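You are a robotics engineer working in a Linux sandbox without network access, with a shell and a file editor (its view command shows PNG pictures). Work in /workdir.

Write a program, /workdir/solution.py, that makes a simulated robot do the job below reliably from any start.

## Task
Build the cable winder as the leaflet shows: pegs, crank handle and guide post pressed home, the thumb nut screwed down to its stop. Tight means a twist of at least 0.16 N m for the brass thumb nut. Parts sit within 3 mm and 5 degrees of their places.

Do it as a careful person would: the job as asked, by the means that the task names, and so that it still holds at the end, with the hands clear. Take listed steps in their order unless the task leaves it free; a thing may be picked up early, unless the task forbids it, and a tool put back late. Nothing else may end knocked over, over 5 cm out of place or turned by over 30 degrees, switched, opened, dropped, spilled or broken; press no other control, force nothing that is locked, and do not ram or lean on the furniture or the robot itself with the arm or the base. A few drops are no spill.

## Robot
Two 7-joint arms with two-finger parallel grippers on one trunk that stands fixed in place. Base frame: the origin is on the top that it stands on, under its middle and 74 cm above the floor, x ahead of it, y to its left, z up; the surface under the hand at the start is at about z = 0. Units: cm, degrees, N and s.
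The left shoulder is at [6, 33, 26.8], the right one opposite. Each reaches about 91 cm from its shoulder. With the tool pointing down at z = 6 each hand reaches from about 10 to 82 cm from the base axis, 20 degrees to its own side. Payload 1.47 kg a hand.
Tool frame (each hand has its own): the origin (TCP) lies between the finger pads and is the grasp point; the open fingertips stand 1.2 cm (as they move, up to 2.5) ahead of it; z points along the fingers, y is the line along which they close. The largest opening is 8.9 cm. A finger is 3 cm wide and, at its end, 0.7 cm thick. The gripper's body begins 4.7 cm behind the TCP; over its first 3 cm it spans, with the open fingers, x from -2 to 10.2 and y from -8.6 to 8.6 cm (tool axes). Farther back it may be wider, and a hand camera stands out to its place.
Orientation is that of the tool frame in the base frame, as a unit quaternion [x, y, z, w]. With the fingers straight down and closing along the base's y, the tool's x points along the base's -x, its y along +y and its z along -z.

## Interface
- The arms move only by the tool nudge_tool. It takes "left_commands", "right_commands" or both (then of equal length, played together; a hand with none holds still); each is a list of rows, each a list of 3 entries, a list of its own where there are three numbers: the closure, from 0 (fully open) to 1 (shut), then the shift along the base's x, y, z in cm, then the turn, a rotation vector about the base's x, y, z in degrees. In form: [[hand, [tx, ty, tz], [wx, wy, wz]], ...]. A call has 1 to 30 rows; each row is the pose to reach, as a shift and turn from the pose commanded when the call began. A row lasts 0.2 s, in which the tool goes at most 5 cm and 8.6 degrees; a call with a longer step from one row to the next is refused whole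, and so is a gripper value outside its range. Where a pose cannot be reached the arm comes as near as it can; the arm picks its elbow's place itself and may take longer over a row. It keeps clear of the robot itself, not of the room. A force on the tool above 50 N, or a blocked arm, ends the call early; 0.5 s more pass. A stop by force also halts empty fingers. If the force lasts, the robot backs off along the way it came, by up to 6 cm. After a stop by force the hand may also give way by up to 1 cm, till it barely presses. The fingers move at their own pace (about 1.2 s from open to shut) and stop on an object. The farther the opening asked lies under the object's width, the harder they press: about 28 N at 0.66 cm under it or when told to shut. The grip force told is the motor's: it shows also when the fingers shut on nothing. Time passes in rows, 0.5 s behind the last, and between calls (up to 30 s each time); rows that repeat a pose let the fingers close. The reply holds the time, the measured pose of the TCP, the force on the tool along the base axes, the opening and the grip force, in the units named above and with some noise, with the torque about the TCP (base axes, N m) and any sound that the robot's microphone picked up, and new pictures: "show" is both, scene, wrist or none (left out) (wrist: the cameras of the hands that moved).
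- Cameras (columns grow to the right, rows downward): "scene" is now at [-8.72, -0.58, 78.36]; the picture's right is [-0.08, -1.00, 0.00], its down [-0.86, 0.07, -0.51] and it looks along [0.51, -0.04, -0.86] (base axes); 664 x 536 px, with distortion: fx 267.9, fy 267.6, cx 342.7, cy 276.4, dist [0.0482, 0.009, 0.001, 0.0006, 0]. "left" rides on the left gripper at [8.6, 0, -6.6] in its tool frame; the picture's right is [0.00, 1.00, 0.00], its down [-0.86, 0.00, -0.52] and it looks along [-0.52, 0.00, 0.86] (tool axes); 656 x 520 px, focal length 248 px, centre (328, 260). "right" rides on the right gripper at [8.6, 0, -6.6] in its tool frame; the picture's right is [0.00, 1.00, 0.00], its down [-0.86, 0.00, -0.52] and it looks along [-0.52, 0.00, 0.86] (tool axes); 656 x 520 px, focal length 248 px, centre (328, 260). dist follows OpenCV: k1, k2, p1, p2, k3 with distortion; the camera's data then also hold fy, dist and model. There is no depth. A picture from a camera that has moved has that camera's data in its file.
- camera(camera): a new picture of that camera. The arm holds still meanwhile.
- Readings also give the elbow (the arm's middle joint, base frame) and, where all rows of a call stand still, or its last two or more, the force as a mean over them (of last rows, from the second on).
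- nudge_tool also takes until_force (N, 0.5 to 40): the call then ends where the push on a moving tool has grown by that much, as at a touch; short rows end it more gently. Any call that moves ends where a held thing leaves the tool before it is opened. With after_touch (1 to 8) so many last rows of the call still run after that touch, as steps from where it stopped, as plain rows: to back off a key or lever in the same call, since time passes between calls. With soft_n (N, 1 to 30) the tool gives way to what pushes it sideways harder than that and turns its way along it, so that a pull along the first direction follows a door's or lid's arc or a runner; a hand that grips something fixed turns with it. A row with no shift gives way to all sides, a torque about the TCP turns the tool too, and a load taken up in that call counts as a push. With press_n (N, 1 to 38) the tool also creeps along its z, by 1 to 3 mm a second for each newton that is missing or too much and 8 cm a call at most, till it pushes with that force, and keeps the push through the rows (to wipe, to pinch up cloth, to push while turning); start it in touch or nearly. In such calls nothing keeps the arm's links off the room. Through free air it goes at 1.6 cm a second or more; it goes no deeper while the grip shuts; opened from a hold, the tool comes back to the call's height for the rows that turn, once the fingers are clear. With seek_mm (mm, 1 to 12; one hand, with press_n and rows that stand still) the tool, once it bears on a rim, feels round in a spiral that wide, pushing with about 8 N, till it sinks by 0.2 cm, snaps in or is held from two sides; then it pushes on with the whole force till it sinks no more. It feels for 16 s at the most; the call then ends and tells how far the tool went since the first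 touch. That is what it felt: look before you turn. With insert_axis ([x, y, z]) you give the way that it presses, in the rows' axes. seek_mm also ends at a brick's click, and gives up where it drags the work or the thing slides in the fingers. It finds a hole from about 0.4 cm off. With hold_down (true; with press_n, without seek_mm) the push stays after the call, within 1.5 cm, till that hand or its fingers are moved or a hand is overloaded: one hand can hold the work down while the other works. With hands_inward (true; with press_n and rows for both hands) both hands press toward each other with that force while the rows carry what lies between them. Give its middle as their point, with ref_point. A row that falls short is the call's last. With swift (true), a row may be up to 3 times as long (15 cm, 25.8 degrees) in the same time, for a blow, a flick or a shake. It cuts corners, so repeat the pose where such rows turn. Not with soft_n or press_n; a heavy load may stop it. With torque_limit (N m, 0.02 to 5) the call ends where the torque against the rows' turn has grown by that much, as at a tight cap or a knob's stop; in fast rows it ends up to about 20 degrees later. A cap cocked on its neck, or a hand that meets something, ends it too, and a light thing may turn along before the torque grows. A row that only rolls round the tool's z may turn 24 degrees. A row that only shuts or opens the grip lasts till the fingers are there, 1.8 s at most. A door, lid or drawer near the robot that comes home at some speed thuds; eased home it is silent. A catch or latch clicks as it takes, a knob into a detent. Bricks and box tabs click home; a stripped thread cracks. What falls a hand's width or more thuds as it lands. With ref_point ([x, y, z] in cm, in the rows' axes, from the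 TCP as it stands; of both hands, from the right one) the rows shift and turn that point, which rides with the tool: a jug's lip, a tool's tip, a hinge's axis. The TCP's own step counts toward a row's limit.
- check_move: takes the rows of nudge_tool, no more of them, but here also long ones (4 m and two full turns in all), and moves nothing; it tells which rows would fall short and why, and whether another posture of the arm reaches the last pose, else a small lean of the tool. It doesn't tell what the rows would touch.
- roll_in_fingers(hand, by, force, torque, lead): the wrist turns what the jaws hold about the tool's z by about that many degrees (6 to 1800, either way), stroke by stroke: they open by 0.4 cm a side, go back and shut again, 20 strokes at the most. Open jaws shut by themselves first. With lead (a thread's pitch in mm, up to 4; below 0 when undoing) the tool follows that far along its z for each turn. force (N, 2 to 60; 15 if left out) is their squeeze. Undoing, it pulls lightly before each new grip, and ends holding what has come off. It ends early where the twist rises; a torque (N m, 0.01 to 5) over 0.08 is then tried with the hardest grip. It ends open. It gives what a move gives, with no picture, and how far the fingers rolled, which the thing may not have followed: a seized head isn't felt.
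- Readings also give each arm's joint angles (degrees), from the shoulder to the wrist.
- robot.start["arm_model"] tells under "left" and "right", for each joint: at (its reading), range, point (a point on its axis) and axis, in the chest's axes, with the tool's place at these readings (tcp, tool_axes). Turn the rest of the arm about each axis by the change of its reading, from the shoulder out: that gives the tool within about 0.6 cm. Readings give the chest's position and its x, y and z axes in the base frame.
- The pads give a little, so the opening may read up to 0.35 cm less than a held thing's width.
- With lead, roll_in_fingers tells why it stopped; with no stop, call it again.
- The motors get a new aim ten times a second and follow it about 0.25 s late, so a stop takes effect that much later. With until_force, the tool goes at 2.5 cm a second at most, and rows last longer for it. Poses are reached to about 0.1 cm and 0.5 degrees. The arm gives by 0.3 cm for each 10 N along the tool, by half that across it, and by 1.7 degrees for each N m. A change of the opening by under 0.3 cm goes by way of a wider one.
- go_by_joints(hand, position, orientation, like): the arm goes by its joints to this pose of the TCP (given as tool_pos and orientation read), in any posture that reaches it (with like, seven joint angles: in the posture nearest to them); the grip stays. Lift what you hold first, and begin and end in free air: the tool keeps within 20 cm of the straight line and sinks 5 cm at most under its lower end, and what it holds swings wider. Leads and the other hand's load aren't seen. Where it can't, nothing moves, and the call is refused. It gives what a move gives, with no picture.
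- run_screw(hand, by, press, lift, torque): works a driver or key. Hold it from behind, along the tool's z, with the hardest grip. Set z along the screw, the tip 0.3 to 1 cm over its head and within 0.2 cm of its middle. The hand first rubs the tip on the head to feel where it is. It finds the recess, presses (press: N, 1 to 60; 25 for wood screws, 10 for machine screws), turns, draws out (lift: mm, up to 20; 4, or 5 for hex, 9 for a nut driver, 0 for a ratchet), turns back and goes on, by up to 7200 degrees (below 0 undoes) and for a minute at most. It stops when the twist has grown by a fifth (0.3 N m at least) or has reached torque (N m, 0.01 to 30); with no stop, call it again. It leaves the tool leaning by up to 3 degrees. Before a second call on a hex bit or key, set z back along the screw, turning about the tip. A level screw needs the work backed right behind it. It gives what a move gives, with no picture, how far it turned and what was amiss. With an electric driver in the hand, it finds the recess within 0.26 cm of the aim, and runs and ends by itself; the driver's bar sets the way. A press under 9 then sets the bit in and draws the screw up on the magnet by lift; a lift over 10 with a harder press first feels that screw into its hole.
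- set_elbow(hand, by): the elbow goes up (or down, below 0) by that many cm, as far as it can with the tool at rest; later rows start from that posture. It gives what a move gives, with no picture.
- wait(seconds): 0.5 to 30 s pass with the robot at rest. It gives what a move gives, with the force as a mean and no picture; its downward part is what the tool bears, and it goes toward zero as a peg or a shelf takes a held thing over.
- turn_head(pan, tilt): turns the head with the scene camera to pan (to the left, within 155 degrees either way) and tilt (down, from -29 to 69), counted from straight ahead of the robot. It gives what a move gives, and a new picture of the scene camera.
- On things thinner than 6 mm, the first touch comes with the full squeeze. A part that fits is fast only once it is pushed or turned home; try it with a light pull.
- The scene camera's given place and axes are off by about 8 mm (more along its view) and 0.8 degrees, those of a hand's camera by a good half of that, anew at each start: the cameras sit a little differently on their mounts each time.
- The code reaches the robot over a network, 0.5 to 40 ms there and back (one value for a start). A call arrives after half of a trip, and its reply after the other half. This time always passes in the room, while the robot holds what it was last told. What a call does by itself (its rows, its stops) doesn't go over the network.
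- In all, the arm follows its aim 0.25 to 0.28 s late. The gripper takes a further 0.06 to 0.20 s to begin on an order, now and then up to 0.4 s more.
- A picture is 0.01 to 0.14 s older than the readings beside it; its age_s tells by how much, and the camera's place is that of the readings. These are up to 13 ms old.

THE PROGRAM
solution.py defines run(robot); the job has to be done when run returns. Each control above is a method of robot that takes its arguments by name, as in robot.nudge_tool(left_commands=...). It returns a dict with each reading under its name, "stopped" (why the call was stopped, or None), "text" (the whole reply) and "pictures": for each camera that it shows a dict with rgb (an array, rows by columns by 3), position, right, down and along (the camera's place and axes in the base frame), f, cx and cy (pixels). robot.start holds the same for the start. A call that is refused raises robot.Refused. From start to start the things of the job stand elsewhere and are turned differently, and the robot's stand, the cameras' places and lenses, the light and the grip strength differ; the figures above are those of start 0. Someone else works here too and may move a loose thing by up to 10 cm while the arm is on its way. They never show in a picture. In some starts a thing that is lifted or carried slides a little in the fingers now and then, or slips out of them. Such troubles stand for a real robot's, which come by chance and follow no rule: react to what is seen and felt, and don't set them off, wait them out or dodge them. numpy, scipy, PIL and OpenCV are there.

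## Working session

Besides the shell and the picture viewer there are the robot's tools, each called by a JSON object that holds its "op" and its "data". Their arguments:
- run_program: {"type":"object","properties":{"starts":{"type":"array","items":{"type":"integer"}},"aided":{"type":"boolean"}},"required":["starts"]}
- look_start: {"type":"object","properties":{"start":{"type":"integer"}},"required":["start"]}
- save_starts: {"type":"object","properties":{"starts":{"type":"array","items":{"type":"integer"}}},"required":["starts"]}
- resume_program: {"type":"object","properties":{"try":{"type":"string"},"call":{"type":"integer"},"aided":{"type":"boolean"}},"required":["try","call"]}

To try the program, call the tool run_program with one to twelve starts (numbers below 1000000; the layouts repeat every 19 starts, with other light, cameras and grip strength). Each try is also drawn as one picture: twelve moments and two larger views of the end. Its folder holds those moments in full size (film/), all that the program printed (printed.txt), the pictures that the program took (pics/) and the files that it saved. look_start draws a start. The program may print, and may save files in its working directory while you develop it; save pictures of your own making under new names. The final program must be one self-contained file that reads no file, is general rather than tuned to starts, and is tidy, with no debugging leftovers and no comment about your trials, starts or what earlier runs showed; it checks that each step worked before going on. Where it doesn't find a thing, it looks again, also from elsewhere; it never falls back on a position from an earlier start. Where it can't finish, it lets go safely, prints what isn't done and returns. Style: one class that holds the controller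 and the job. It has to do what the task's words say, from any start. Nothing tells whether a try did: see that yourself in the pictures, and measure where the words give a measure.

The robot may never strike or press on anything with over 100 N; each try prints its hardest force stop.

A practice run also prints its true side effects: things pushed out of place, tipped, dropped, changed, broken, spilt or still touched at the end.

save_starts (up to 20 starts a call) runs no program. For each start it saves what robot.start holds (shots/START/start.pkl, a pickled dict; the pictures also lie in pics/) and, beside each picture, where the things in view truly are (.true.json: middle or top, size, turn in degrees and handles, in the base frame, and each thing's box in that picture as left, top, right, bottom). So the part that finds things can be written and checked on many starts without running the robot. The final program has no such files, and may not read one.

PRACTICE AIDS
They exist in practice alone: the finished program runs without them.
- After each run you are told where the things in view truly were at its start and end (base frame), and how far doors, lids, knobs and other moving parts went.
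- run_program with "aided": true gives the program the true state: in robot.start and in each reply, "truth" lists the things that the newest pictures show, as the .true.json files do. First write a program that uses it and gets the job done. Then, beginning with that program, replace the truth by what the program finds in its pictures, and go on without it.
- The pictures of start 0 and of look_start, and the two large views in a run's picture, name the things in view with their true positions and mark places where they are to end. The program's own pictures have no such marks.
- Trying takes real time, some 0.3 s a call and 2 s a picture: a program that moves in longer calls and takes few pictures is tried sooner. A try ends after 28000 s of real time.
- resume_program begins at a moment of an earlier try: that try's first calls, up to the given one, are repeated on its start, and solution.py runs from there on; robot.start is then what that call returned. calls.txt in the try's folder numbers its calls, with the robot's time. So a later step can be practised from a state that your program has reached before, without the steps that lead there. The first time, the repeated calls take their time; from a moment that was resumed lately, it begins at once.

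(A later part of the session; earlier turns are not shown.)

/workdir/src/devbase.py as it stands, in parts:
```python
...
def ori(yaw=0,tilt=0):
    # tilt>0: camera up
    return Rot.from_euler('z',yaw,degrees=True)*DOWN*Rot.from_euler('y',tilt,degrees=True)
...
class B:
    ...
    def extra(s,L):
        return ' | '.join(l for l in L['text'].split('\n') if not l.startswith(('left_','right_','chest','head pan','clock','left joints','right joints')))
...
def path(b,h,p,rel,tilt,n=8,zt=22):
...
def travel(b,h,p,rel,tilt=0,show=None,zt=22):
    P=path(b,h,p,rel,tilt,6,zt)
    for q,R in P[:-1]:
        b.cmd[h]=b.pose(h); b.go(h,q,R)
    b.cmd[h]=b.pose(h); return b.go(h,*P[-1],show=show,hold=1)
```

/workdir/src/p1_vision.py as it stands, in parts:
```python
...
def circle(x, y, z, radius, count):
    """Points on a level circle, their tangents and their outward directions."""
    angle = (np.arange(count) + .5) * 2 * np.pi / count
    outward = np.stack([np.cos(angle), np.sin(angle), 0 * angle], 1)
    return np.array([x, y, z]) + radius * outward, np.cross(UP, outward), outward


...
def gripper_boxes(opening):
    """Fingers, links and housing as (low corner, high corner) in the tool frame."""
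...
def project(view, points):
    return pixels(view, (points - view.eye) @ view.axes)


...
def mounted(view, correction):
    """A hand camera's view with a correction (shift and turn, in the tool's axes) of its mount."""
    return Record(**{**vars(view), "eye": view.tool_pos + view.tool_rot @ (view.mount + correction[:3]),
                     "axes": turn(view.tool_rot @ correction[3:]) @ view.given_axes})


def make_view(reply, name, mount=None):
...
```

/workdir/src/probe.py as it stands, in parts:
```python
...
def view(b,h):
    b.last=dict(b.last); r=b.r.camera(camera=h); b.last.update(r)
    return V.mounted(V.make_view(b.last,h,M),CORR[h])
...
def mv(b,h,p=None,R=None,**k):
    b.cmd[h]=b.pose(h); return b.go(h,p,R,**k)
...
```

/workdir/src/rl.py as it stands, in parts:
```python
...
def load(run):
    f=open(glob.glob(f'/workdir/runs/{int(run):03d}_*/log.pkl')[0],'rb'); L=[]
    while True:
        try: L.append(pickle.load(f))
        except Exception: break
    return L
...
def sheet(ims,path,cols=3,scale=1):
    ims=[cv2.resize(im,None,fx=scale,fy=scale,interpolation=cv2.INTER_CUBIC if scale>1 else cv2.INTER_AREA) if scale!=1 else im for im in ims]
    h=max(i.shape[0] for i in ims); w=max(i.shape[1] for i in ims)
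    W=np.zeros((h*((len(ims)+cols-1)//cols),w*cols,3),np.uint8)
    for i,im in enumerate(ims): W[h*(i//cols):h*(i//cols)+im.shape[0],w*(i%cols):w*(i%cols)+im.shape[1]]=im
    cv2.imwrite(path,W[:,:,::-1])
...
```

View /workdir/v/a.png

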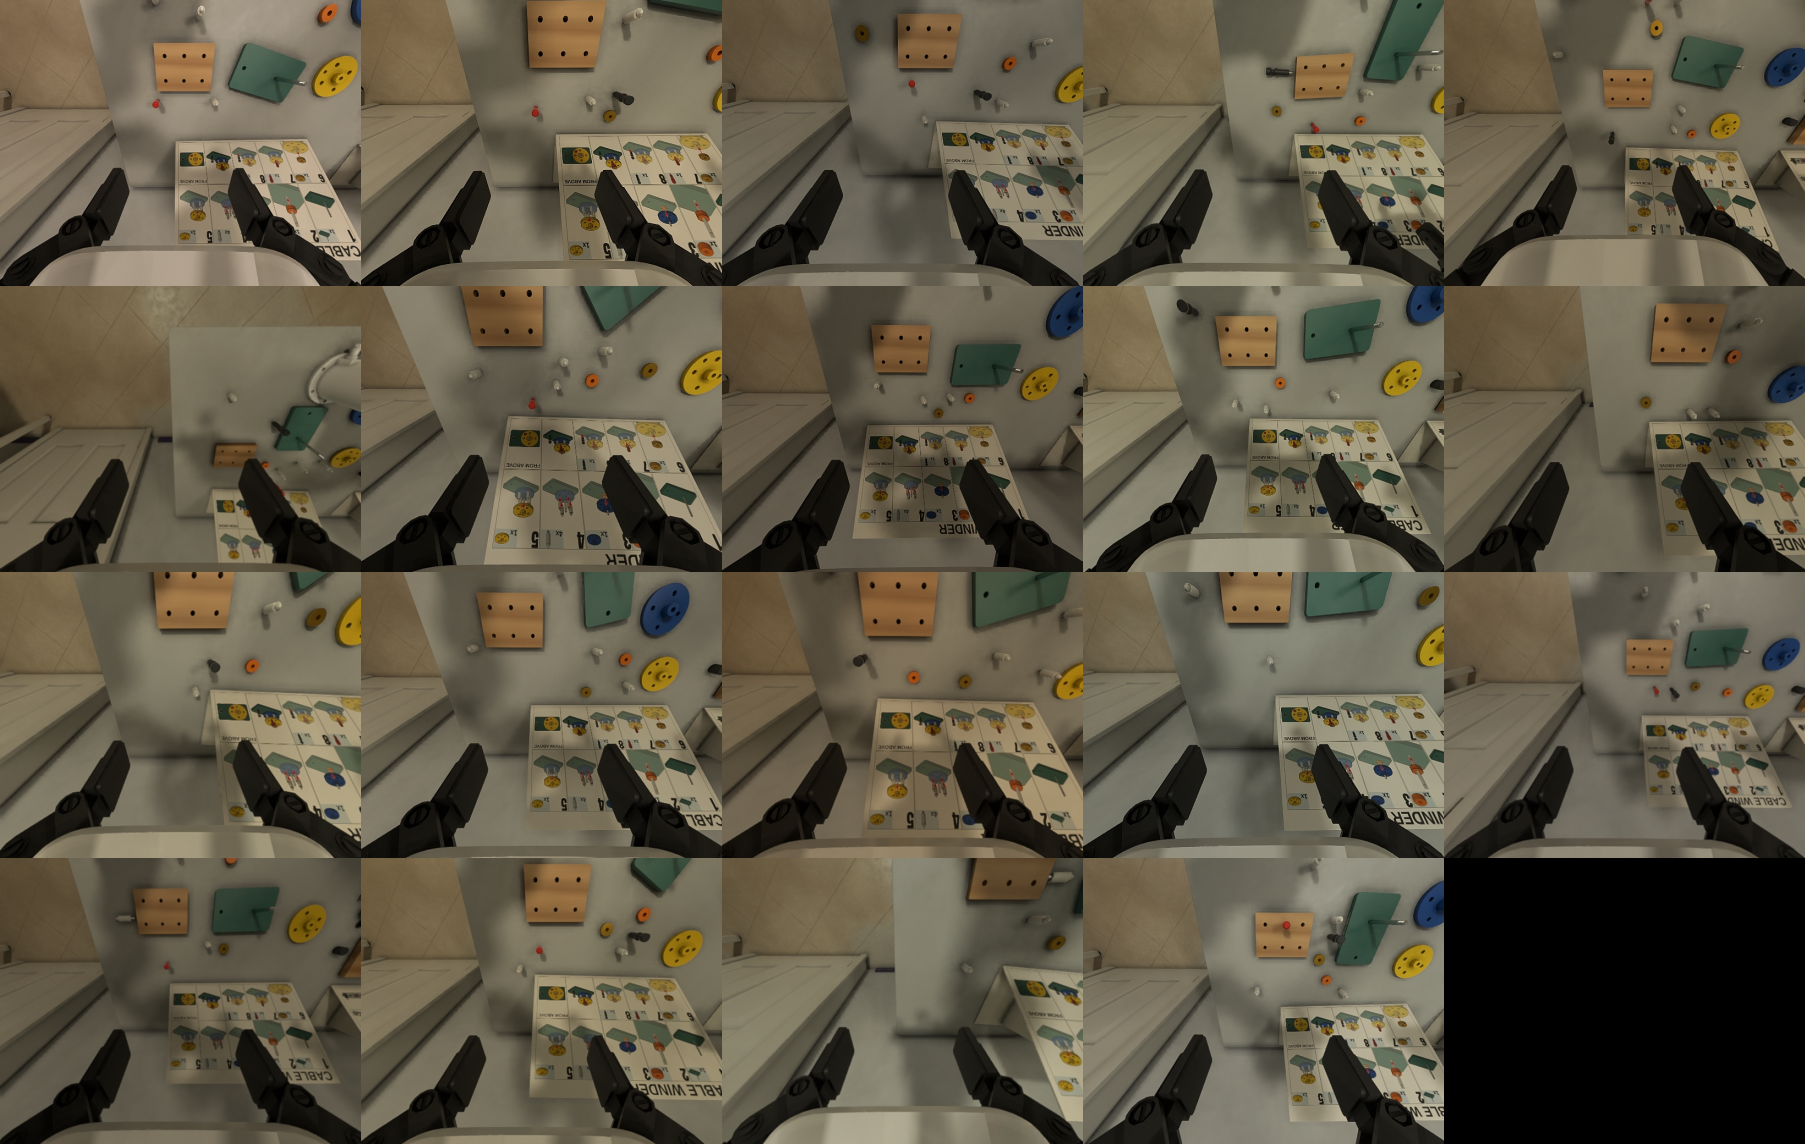

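View /workdir/v/b.png

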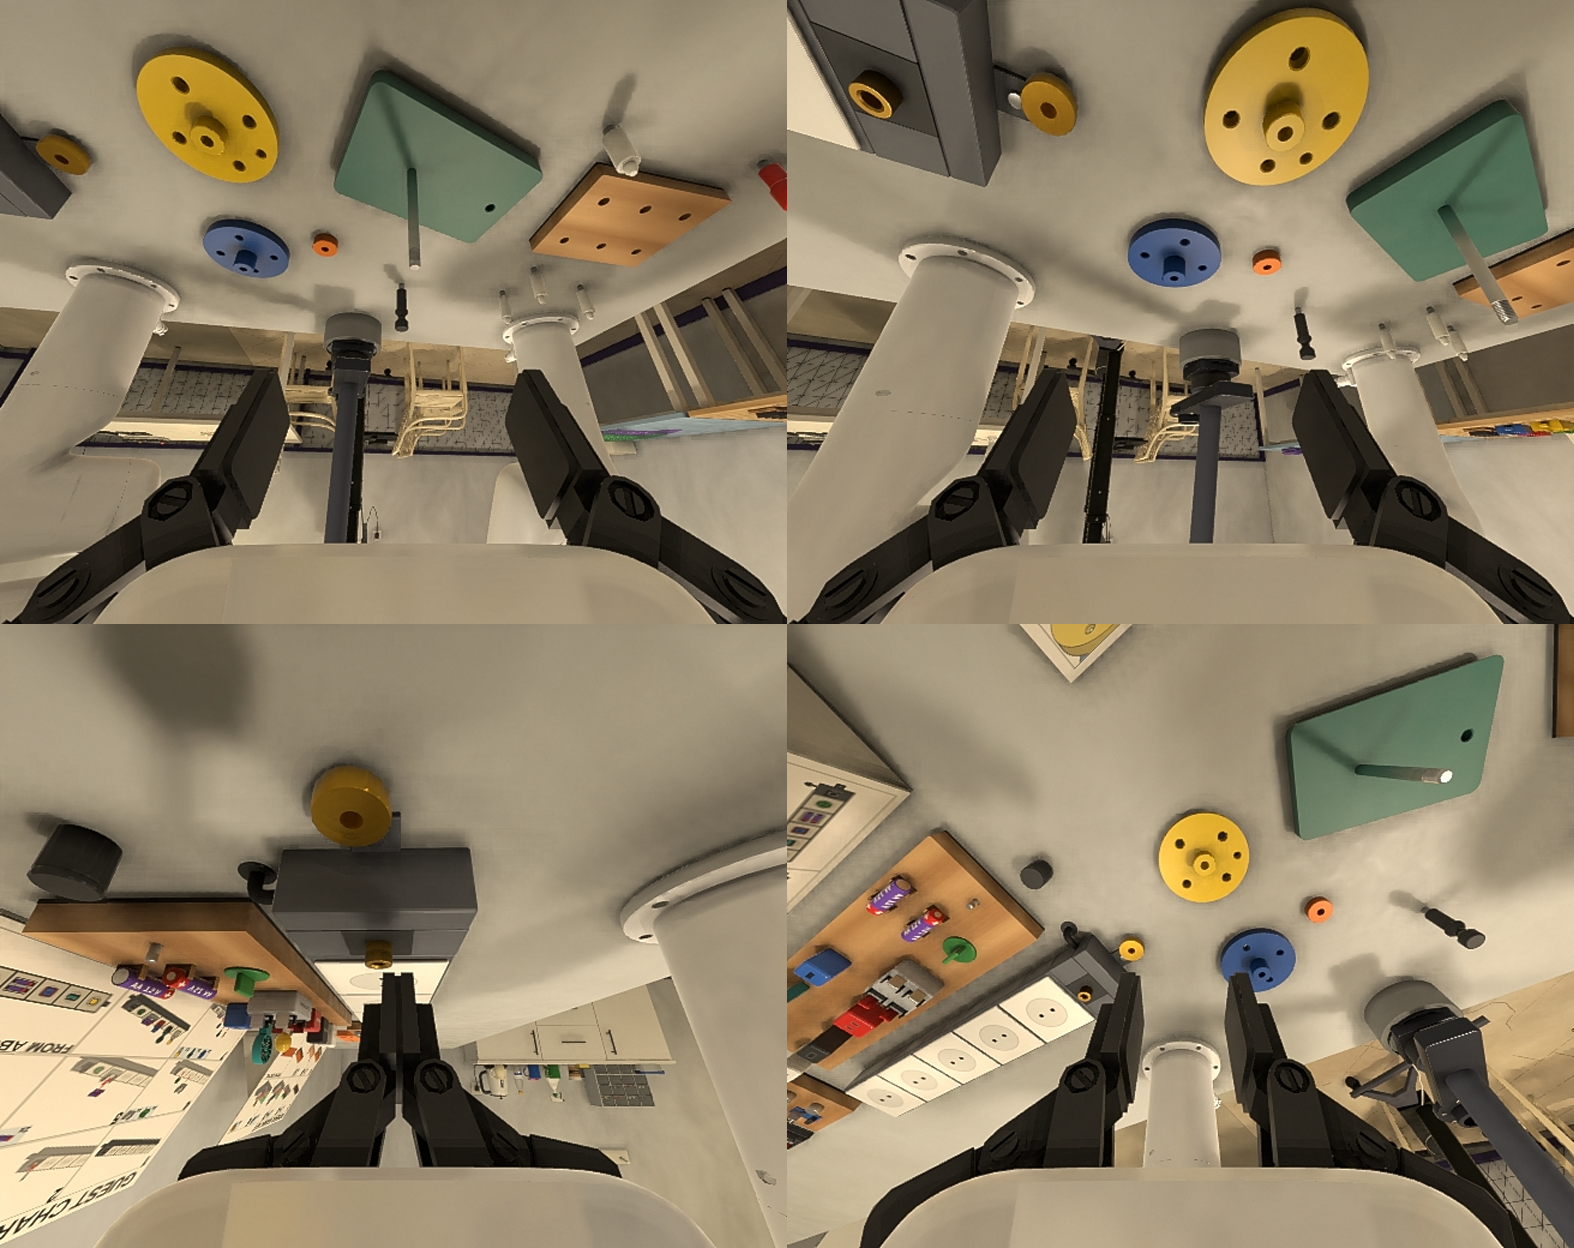

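```bash
cd /workdir; cat > t4.py <<'E'
import sys; sys.path.insert(0,'src')
import rl,numpy as np,cv2,p1_vision as V
L=rl.load(5)
C=np.array([.28,-.21,-.58,-.05,.01,-.32])
out=[]
for i in (14,21,42):
    v=V.mounted(V.make_view(L[i][2],'left',np.array([8.64,0,-6.6])),C)
    at=V.project(v,np.array([[0,0,11.]]))[0]; z=4; N=640
    M=np.array([[z,0,N/2-z*at[0]],[0,z,N/2-z*at[1]]])
    im=cv2.warpAffine((255*(v.rgb/255.)**.55).astype(np.uint8),M,(N,N),flags=cv2.INTER_CUBIC)
    def dots(P,c):
        for s in V.project(v,np.array(P,float)):
            q=M@[*s,1]; cv2.circle(im,(int(q[0]),int(q[1])),1,c,-1)
    for x,r,zz in eval(sys.argv[1]): dots(V.circle(x,0,zz,r,40)[0],(255,0,255))
    for x0,x1,y,zz in eval(sys.argv[2]):
        dots([(x,s*y,zz) for x in np.linspace(x0,x1,20) for s in(-1,1)]+[(x,yy,zz) for x in (x0,x1) for yy in np.linspace(-y,y,12)],(0,255,0))
    out.append(im); print(v.eye)
rl.sheet(out,'v/a.png',3)
E
python3 t4.py "[(0,4.5,0),(0,4.5,4),(0,1.8,20),(0,1.8,26)]" "[(-3,8,2.5,13)]"
```

```text
[48.98547099  2.31974167 23.73418179]
[40.35669078 22.70520086 19.76428679]
[42.57327156 10.35001434 31.07      ]
```

View /workdir/v/a.png

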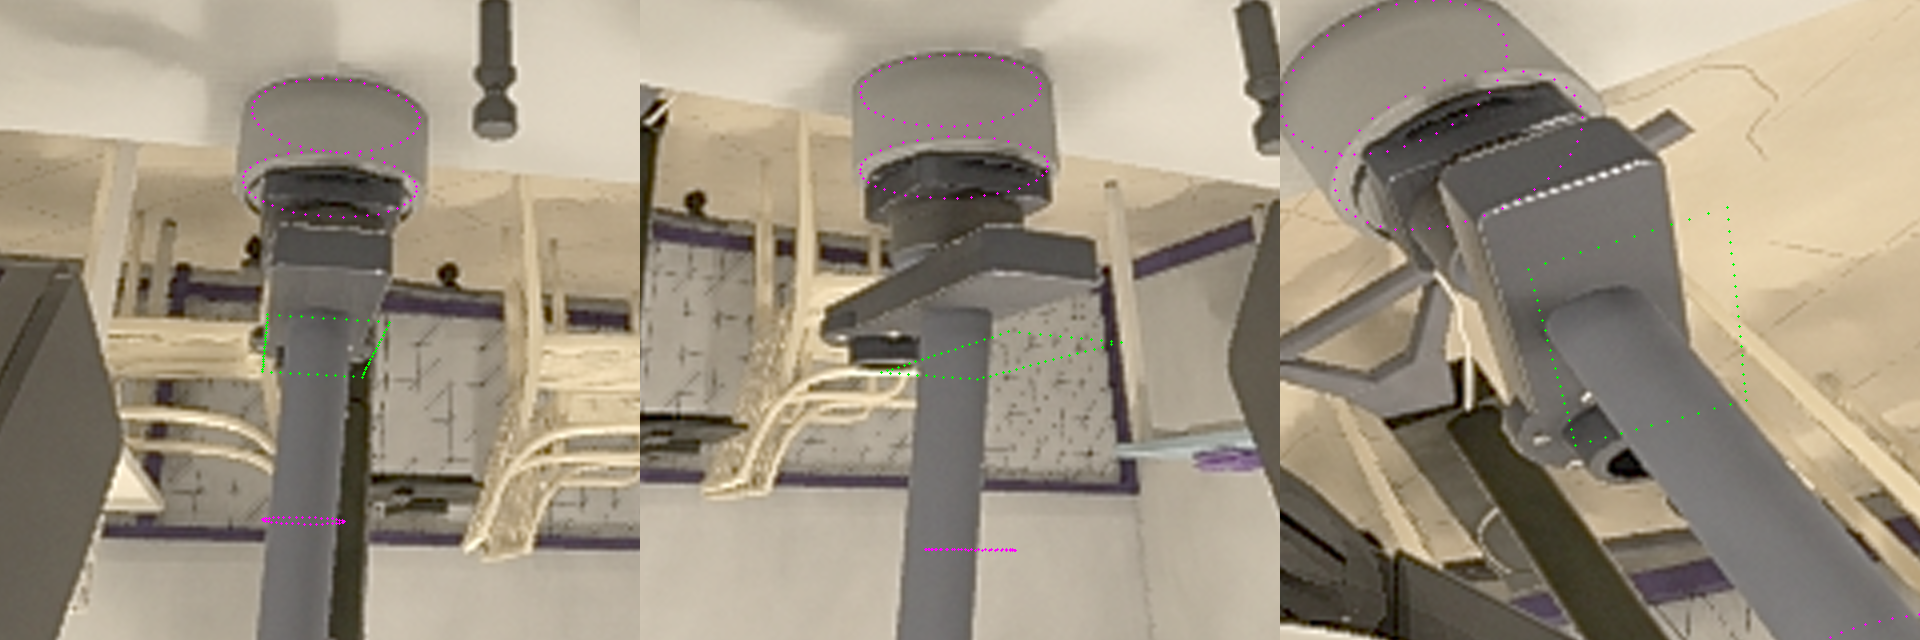

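```bash
cd /workdir; python3 t4.py "[(0,4.7,0),(0,4.7,4.3),(-.5,1.6,18),(-1,1.6,24)]" "[(-10,6.3,2.5,10.3)]"
```

```text
[48.98547099  2.31974167 23.73418179]
[40.35669078 22.70520086 19.76428679]
[42.57327156 10.35001434 31.07      ]
```

View /workdir/v/a.png

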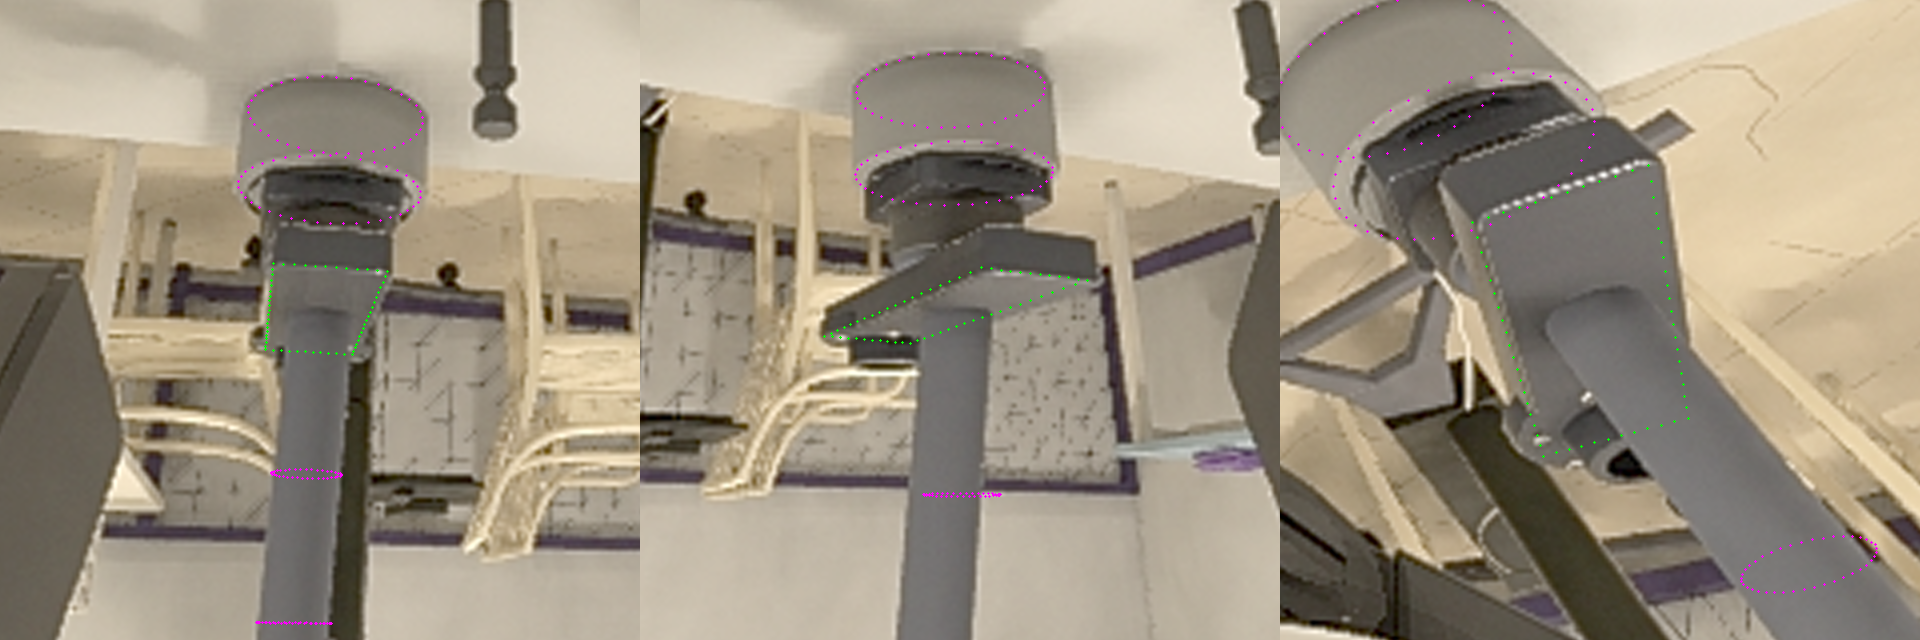

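```bash
cd /workdir; df -h . | tail -1; du -sh runs; cat > solution.py <<'E'
import sys; sys.path.insert(0,'/workdir/src')
from probe import *
def run(robot):
    b=B(robot); b.g={'left':1,'right':1-3/8.9}
    travel(b,'right',[34,-14,24],180,zt=28)
    travel(b,'left',[34,16,30],180,zt=30)
    mv(b,'left',[34,14,30],ori(-90,-60),hold=1)
    for yaw in (180,-90,-135):
        mv(b,'right',[34,-14,24],ori(yaw,0),hold=1); view(b,'left')
    mv(b,'right',[34,-14,24],ori(-90,0),g=0,hold=6); view(b,'left')
    mv(b,'right',[34,-14,24],ori(-90,0),g=.85,hold=6); view(b,'left')
    mv(b,'left',[34,30,30],ori(-135,0),hold=1)
    mv(b,'right',[34,-14,24],ori(-20,0),hold=1)
    for ang in ([-60,-120,-170,-220,-260],[-60,-120,-170,140,100],[-260],[100]):
        print(ang,robot.check_move(right_commands=[[.5,[0,0,0],[0,0,a]] for a in ang])['text'][:200])
    r=robot.check_move(right_commands=[[.5,[0,0,0],[0,0,100]]]); print([k for k in r])
    try:
        r=robot.nudge_tool(right_commands=[[.85,[0,0,0],[0,0,0]]]*2,press_n=3,insert_axis=[0,1,0]); print(r['right_tool_pos'],b.extra(r))
    except robot.Refused as e: print('refused',e)
E
```

```text
/dev/vda        252G  1.7G   80G   3% /
253M	runs
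```

{"op": "run_program", "data": {"starts": [0], "aided": true}}

```text
start 0: the program ran to its end; ended at 40 s after 33 calls; force stops 0; side effects: none; picture: runs/011_start0/film.png
truly, at the start (base frame, cm): winder foot middle [32.9, -4.5, 5.8], turned -105.0 degrees; orange bearing ring middle [21.5, 5.0, 0.6], turned -130.0 degrees; blue disc middle [18.6, 13.9, 1.6], turned 94.0 degrees; yellow disc middle [33.5, 13.2, 1.3], turned -67.0 degrees; winding peg middle [15.9, -20.3, 2.7], turned 177.0 degrees; winding peg middle [39.0, -16.5, 2.7], turned 4.0 degrees; winding peg middle [21.9, -21.5, 2.7], turned -85.0 degrees; winding peg middle [19.5, -30.3, 2.7], turned 29.0 degrees; brass thumb nut middle [28.7, 25.9, 0.7], turned 137.0 degrees; red crank handle middle [39.2, -31.5, 2.7], turned 130.0 degrees; black guide post middle [14.7, -5.5, 3.6], turned 97.0 degrees; peg block middle [31.5, -24.5, 0.9], turned -90.0 degrees; cable winder leaflet middle [61.3, -5.7, 13.3], turned -89.0 degrees; black fuse cap middle [41.5, 28.5, 1.3], turned 90.0 degrees; ceramic fuse middle [42.8, 35.5, 2.0], turned 90.0 degrees; light switch rocker middle [73.5, -47.0, 45.3], turned to 7.0 degrees (shut -7.0, open 7.0)
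truly, at the end (base frame, cm): winder foot middle [32.9, -4.5, 5.8], turned -105.0 degrees; orange bearing ring middle [21.5, 5.0, 0.6], turned -130.0 degrees; blue disc middle [18.6, 13.9, 1.6], turned 94.0 degrees; yellow disc middle [33.5, 13.2, 1.3], turned -67.0 degrees; winding peg middle [15.9, -20.3, 2.7], turned 177.0 degrees; winding peg middle [39.0, -16.5, 2.7], turned 4.0 degrees; winding peg middle [21.9, -21.5, 2.7], turned -85.0 degrees; winding peg middle [19.5, -30.3, 2.7], turned 29.0 degrees; brass thumb nut middle [28.7, 25.9, 0.7], turned 137.0 degrees; red crank handle middle [39.2, -31.5, 2.7], turned 130.0 degrees; black guide post middle [14.7, -5.5, 3.6], turned 97.0 degrees; peg block middle [31.5, -24.5, 0.9], turned -90.0 degrees; black fuse cap middle [41.5, 28.5, 1.3], turned 90.0 degrees; green blanking plug middle [39.8, 42.0, 2.4], turned 90.0 degrees; purple cell middle [43.9, 41.5, 3.5], turned -90.0 degrees; cable winder leaflet middle [61.3, -5.7, 13.3], turned -89.0 degrees
truly, parts that move: light switch rocker turns from -7 (shut) to 7 (open) degrees: 7 at the start, 7 to 7 on the way, 7 at the end
.01, -0.02, 0.02] w 3.01 0.1  
3 right [ 36.86 -19.51  29.72] [36.8, -19.47, 29.65] F [0.5, -0.4, -0.4] T [0.0, -0.02, -0.02] w 3.01 0.1  
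4 right [ 36.02 -17.62  29.14] [35.96, -17.64, 29.09] F [0.3, -0.2, -0.9] T [-0.02, 0.02, 0.0] w 3.01 0.0  
5 right [ 35.07 -15.78  28.57] [35.04, -15.77, 28.65] F [-0.3, -0.2, 0.0] T [0.01, 0.01, -0.01] w 3.01 0.1  
6 right [ 34. -14.  28.] [34.04, -13.96, 28.0] F [-0.4, 0.2, 0.2] T [-0.01, -0.02, 0.01] w 3.01 0.2  
7 right [ 34. -14.  24.] [34.0, -14.04, 23.88] F [0.4, -1.2, -0.9] T [0.0, -0.03, -0.01] w 3.01 0.0  
8 left [36.55 13.24 34.47] [36.57, 13.17, 34.47] F [-1.2, -0.4, 0.2] T [-0.01, -0.01, -0.02] w 0.23 1.2  
9 left [36.05 13.81 33.57] [36.07, 13.98, 33.61] F [0.2, 0.0, -0.5] T [0.01, 0.0, 0.0] w 0.01 21.2  
10 left [35.54 14.36 32.68] [35.65, 14.25, 32.68] F [-0.8, -0.2, 0.5] T [-0.01, 0.01, 0.02] w 0.01 21.5  
11 left [35.03 14.92 31.79] [34.93, 14.85, 31.74] F [0.6, -0.6, -0.2] T [0.02, 0.01, -0.01] w 0.01 21.2  
12 left [34.52 15.46 30.89] [34.45, 15.49, 30.84] F [0.5, -0.5, -0.4] T [-0.02, -0.04, 0.01] w 0.01 21.7  
13 left [34. 16. 30.] [33.96, 16.1, 30.02] F [-0.6, -0.2, -0.5] T [0.02, -0.01, 0.01] w 0.01 21.0  
14 left [34. 16. 30.] [33.98, 15.99, 30.02] F [-0.8, -0.2, 0.8] T [-0.01, 0.0, 0.02] w 0.01 21.0  
15 left [34. 14. 30.] [34.12, 13.98, 30.05] F [-0.3, -0.4, 0.1] T [-0.02, 0.04, -0.03] w 0.01 21.3  
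16 right [ 34. -14.  24.] [34.07, -13.99, 24.05] F [0.2, 0.3, -0.7] T [0.0, -0.04, -0.01] w 3.01 0.0  
18 right [ 34. -14.  24.] [33.95, -13.96, 23.98] F [-0.2, 0.6, 0.0] T [0.0, 0.01, 0.0] w 3.01 0.1  
20 right [ 34. -14.  24.] [33.96, -14.07, 24.0] F [0.0, -0.3, -0.5] T [-0.02, 0.02, -0.01] w 3.01 0.1  
22 right [ 34. -14.  24.] [34.06, -13.99, 24.1] F [-0.3, 0.7, 0.1] T [0.01, 0.01, 0.0] w 8.86 0.0  
24 right [ 34. -14.  24.] [34.03, -13.99, 23.92] F [-0.3, -0.2, 0.3] T [0.01, 0.0, 0.03] w 1.3 0.0  
26 left [34. 30. 30.] [33.95, 29.95, 30.08] F [0.5, -0.1, -0.3] T [0.03, -0.01, 0.0] w 0.01 21.2  
27 right [ 34. -14.  24.] [33.95, -14.04, 23.96] F [-0.7, -0.4, 0.7] T [-0.01, 0.03, -0.03] w 1.3 0.2  
[-60, -120, -170, -220, -260] every row is in reach
[-60, -120, -170, 140, 100] right hand would fall short: row 4, 5 (row 4: joint 2, 7 at its end (1 is at the shoulder); short by 0.1 cm and 16.0 degrees; another posture of the arm reaches the last pose)
[-260] every row is in reach
[100] every row is in reach
['stopped', 'text', 'every row is in reach', 'truth', 'pictures']
[33.96, -13.84, 24.06]
```

```bash
cd /workdir; cat > t5.py <<'E'
import sys; sys.path.insert(0,'src')
import rl,numpy as np,cv2,p1_vision as V
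from scipy.spatial.transform import Rotation as R
from itertools import product
L=rl.load(11)
C=np.array([.28,-.21,-.58,-.05,.01,-.32])
out=[]
for i in [i for i,l in enumerate(L) if l[0]=='camera']:
    r=L[i][2]
    v=V.mounted(V.make_view(r,'left',np.array([8.64,0,-6.6])),C)
    p=np.array(r['right_tool_pos']); Q=R.from_quat(r['right_orientation']).as_matrix()
    at=V.project(v,(p+Q@[2,0,-8])[None])[0]; z=2.2; N=620
    M=np.array([[z,0,N/2-z*at[0]],[0,z,N/2-z*at[1]]])
    im=cv2.warpAffine((255*(v.rgb/255.)**.6).astype(np.uint8),M,(N,N),flags=cv2.INTER_CUBIC)
    if len(sys.argv)>1:
      for lo,hi in V.gripper_boxes(r['right_grip_width']):
        c=np.array(list(product(*zip(lo,hi)))); s=V.project(v,p+c@Q.T)@M[:,:2].T+M[:,2]
        for a in range(8):
            for k in (1,2,4):
                if not a&k: cv2.line(im,tuple(s[a].astype(int)),tuple(s[a|k].astype(int)),(255,0,255),1)
    out.append(im[::-1,::-1])
rl.sheet(out,'v/a.png',3)
E
python3 t5.py 1
```

```text
Traceback (most recent call last):
  File "/workdir/t5.py", line 10, in <module>
    v=V.mounted(V.make_view(r,'left',np.array([8.64,0,-6.6])),C)
                ~~~~~~~~~~~^^^^^^^^^^^^^^^^^^^^^^^^^^^^^^^^^^
  File "/workdir/src/p1_vision.py", line 277, in make_view
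    view.hand, view.opening = name, reply[name + "_grip_width"]
                                    ~~~~~^^^^^^^^^^^^^^^^^^^^^^
KeyError: 'left_grip_width'
```

View /workdir/v/a.png

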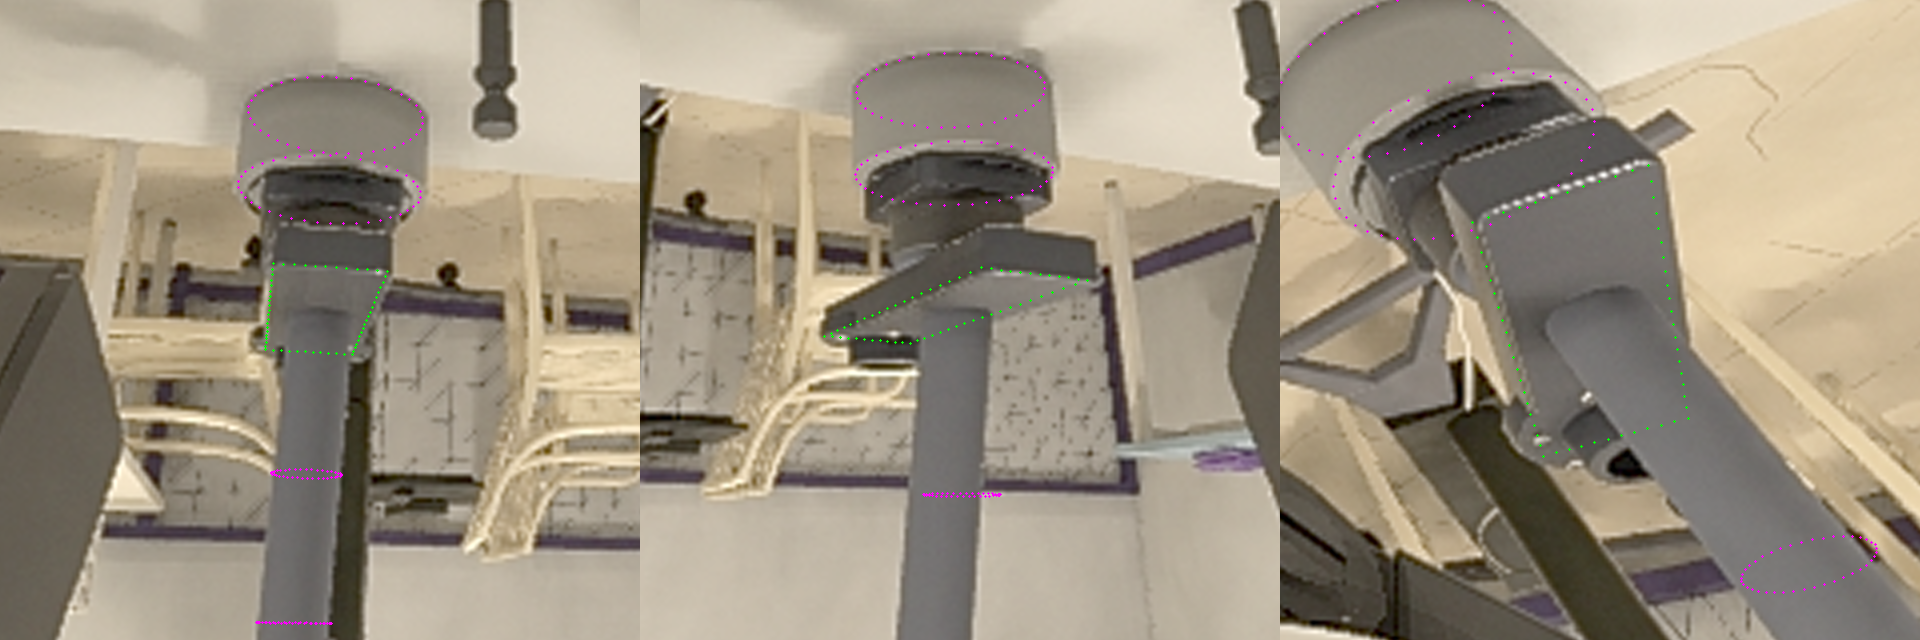

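```bash
cd /workdir; sed -i 's/r=L\[i\]\[2\]$/r={**L[i-1][2],**L[i][2]}/' t5.py; python3 t5.py 1
```

```text
(no output)
```

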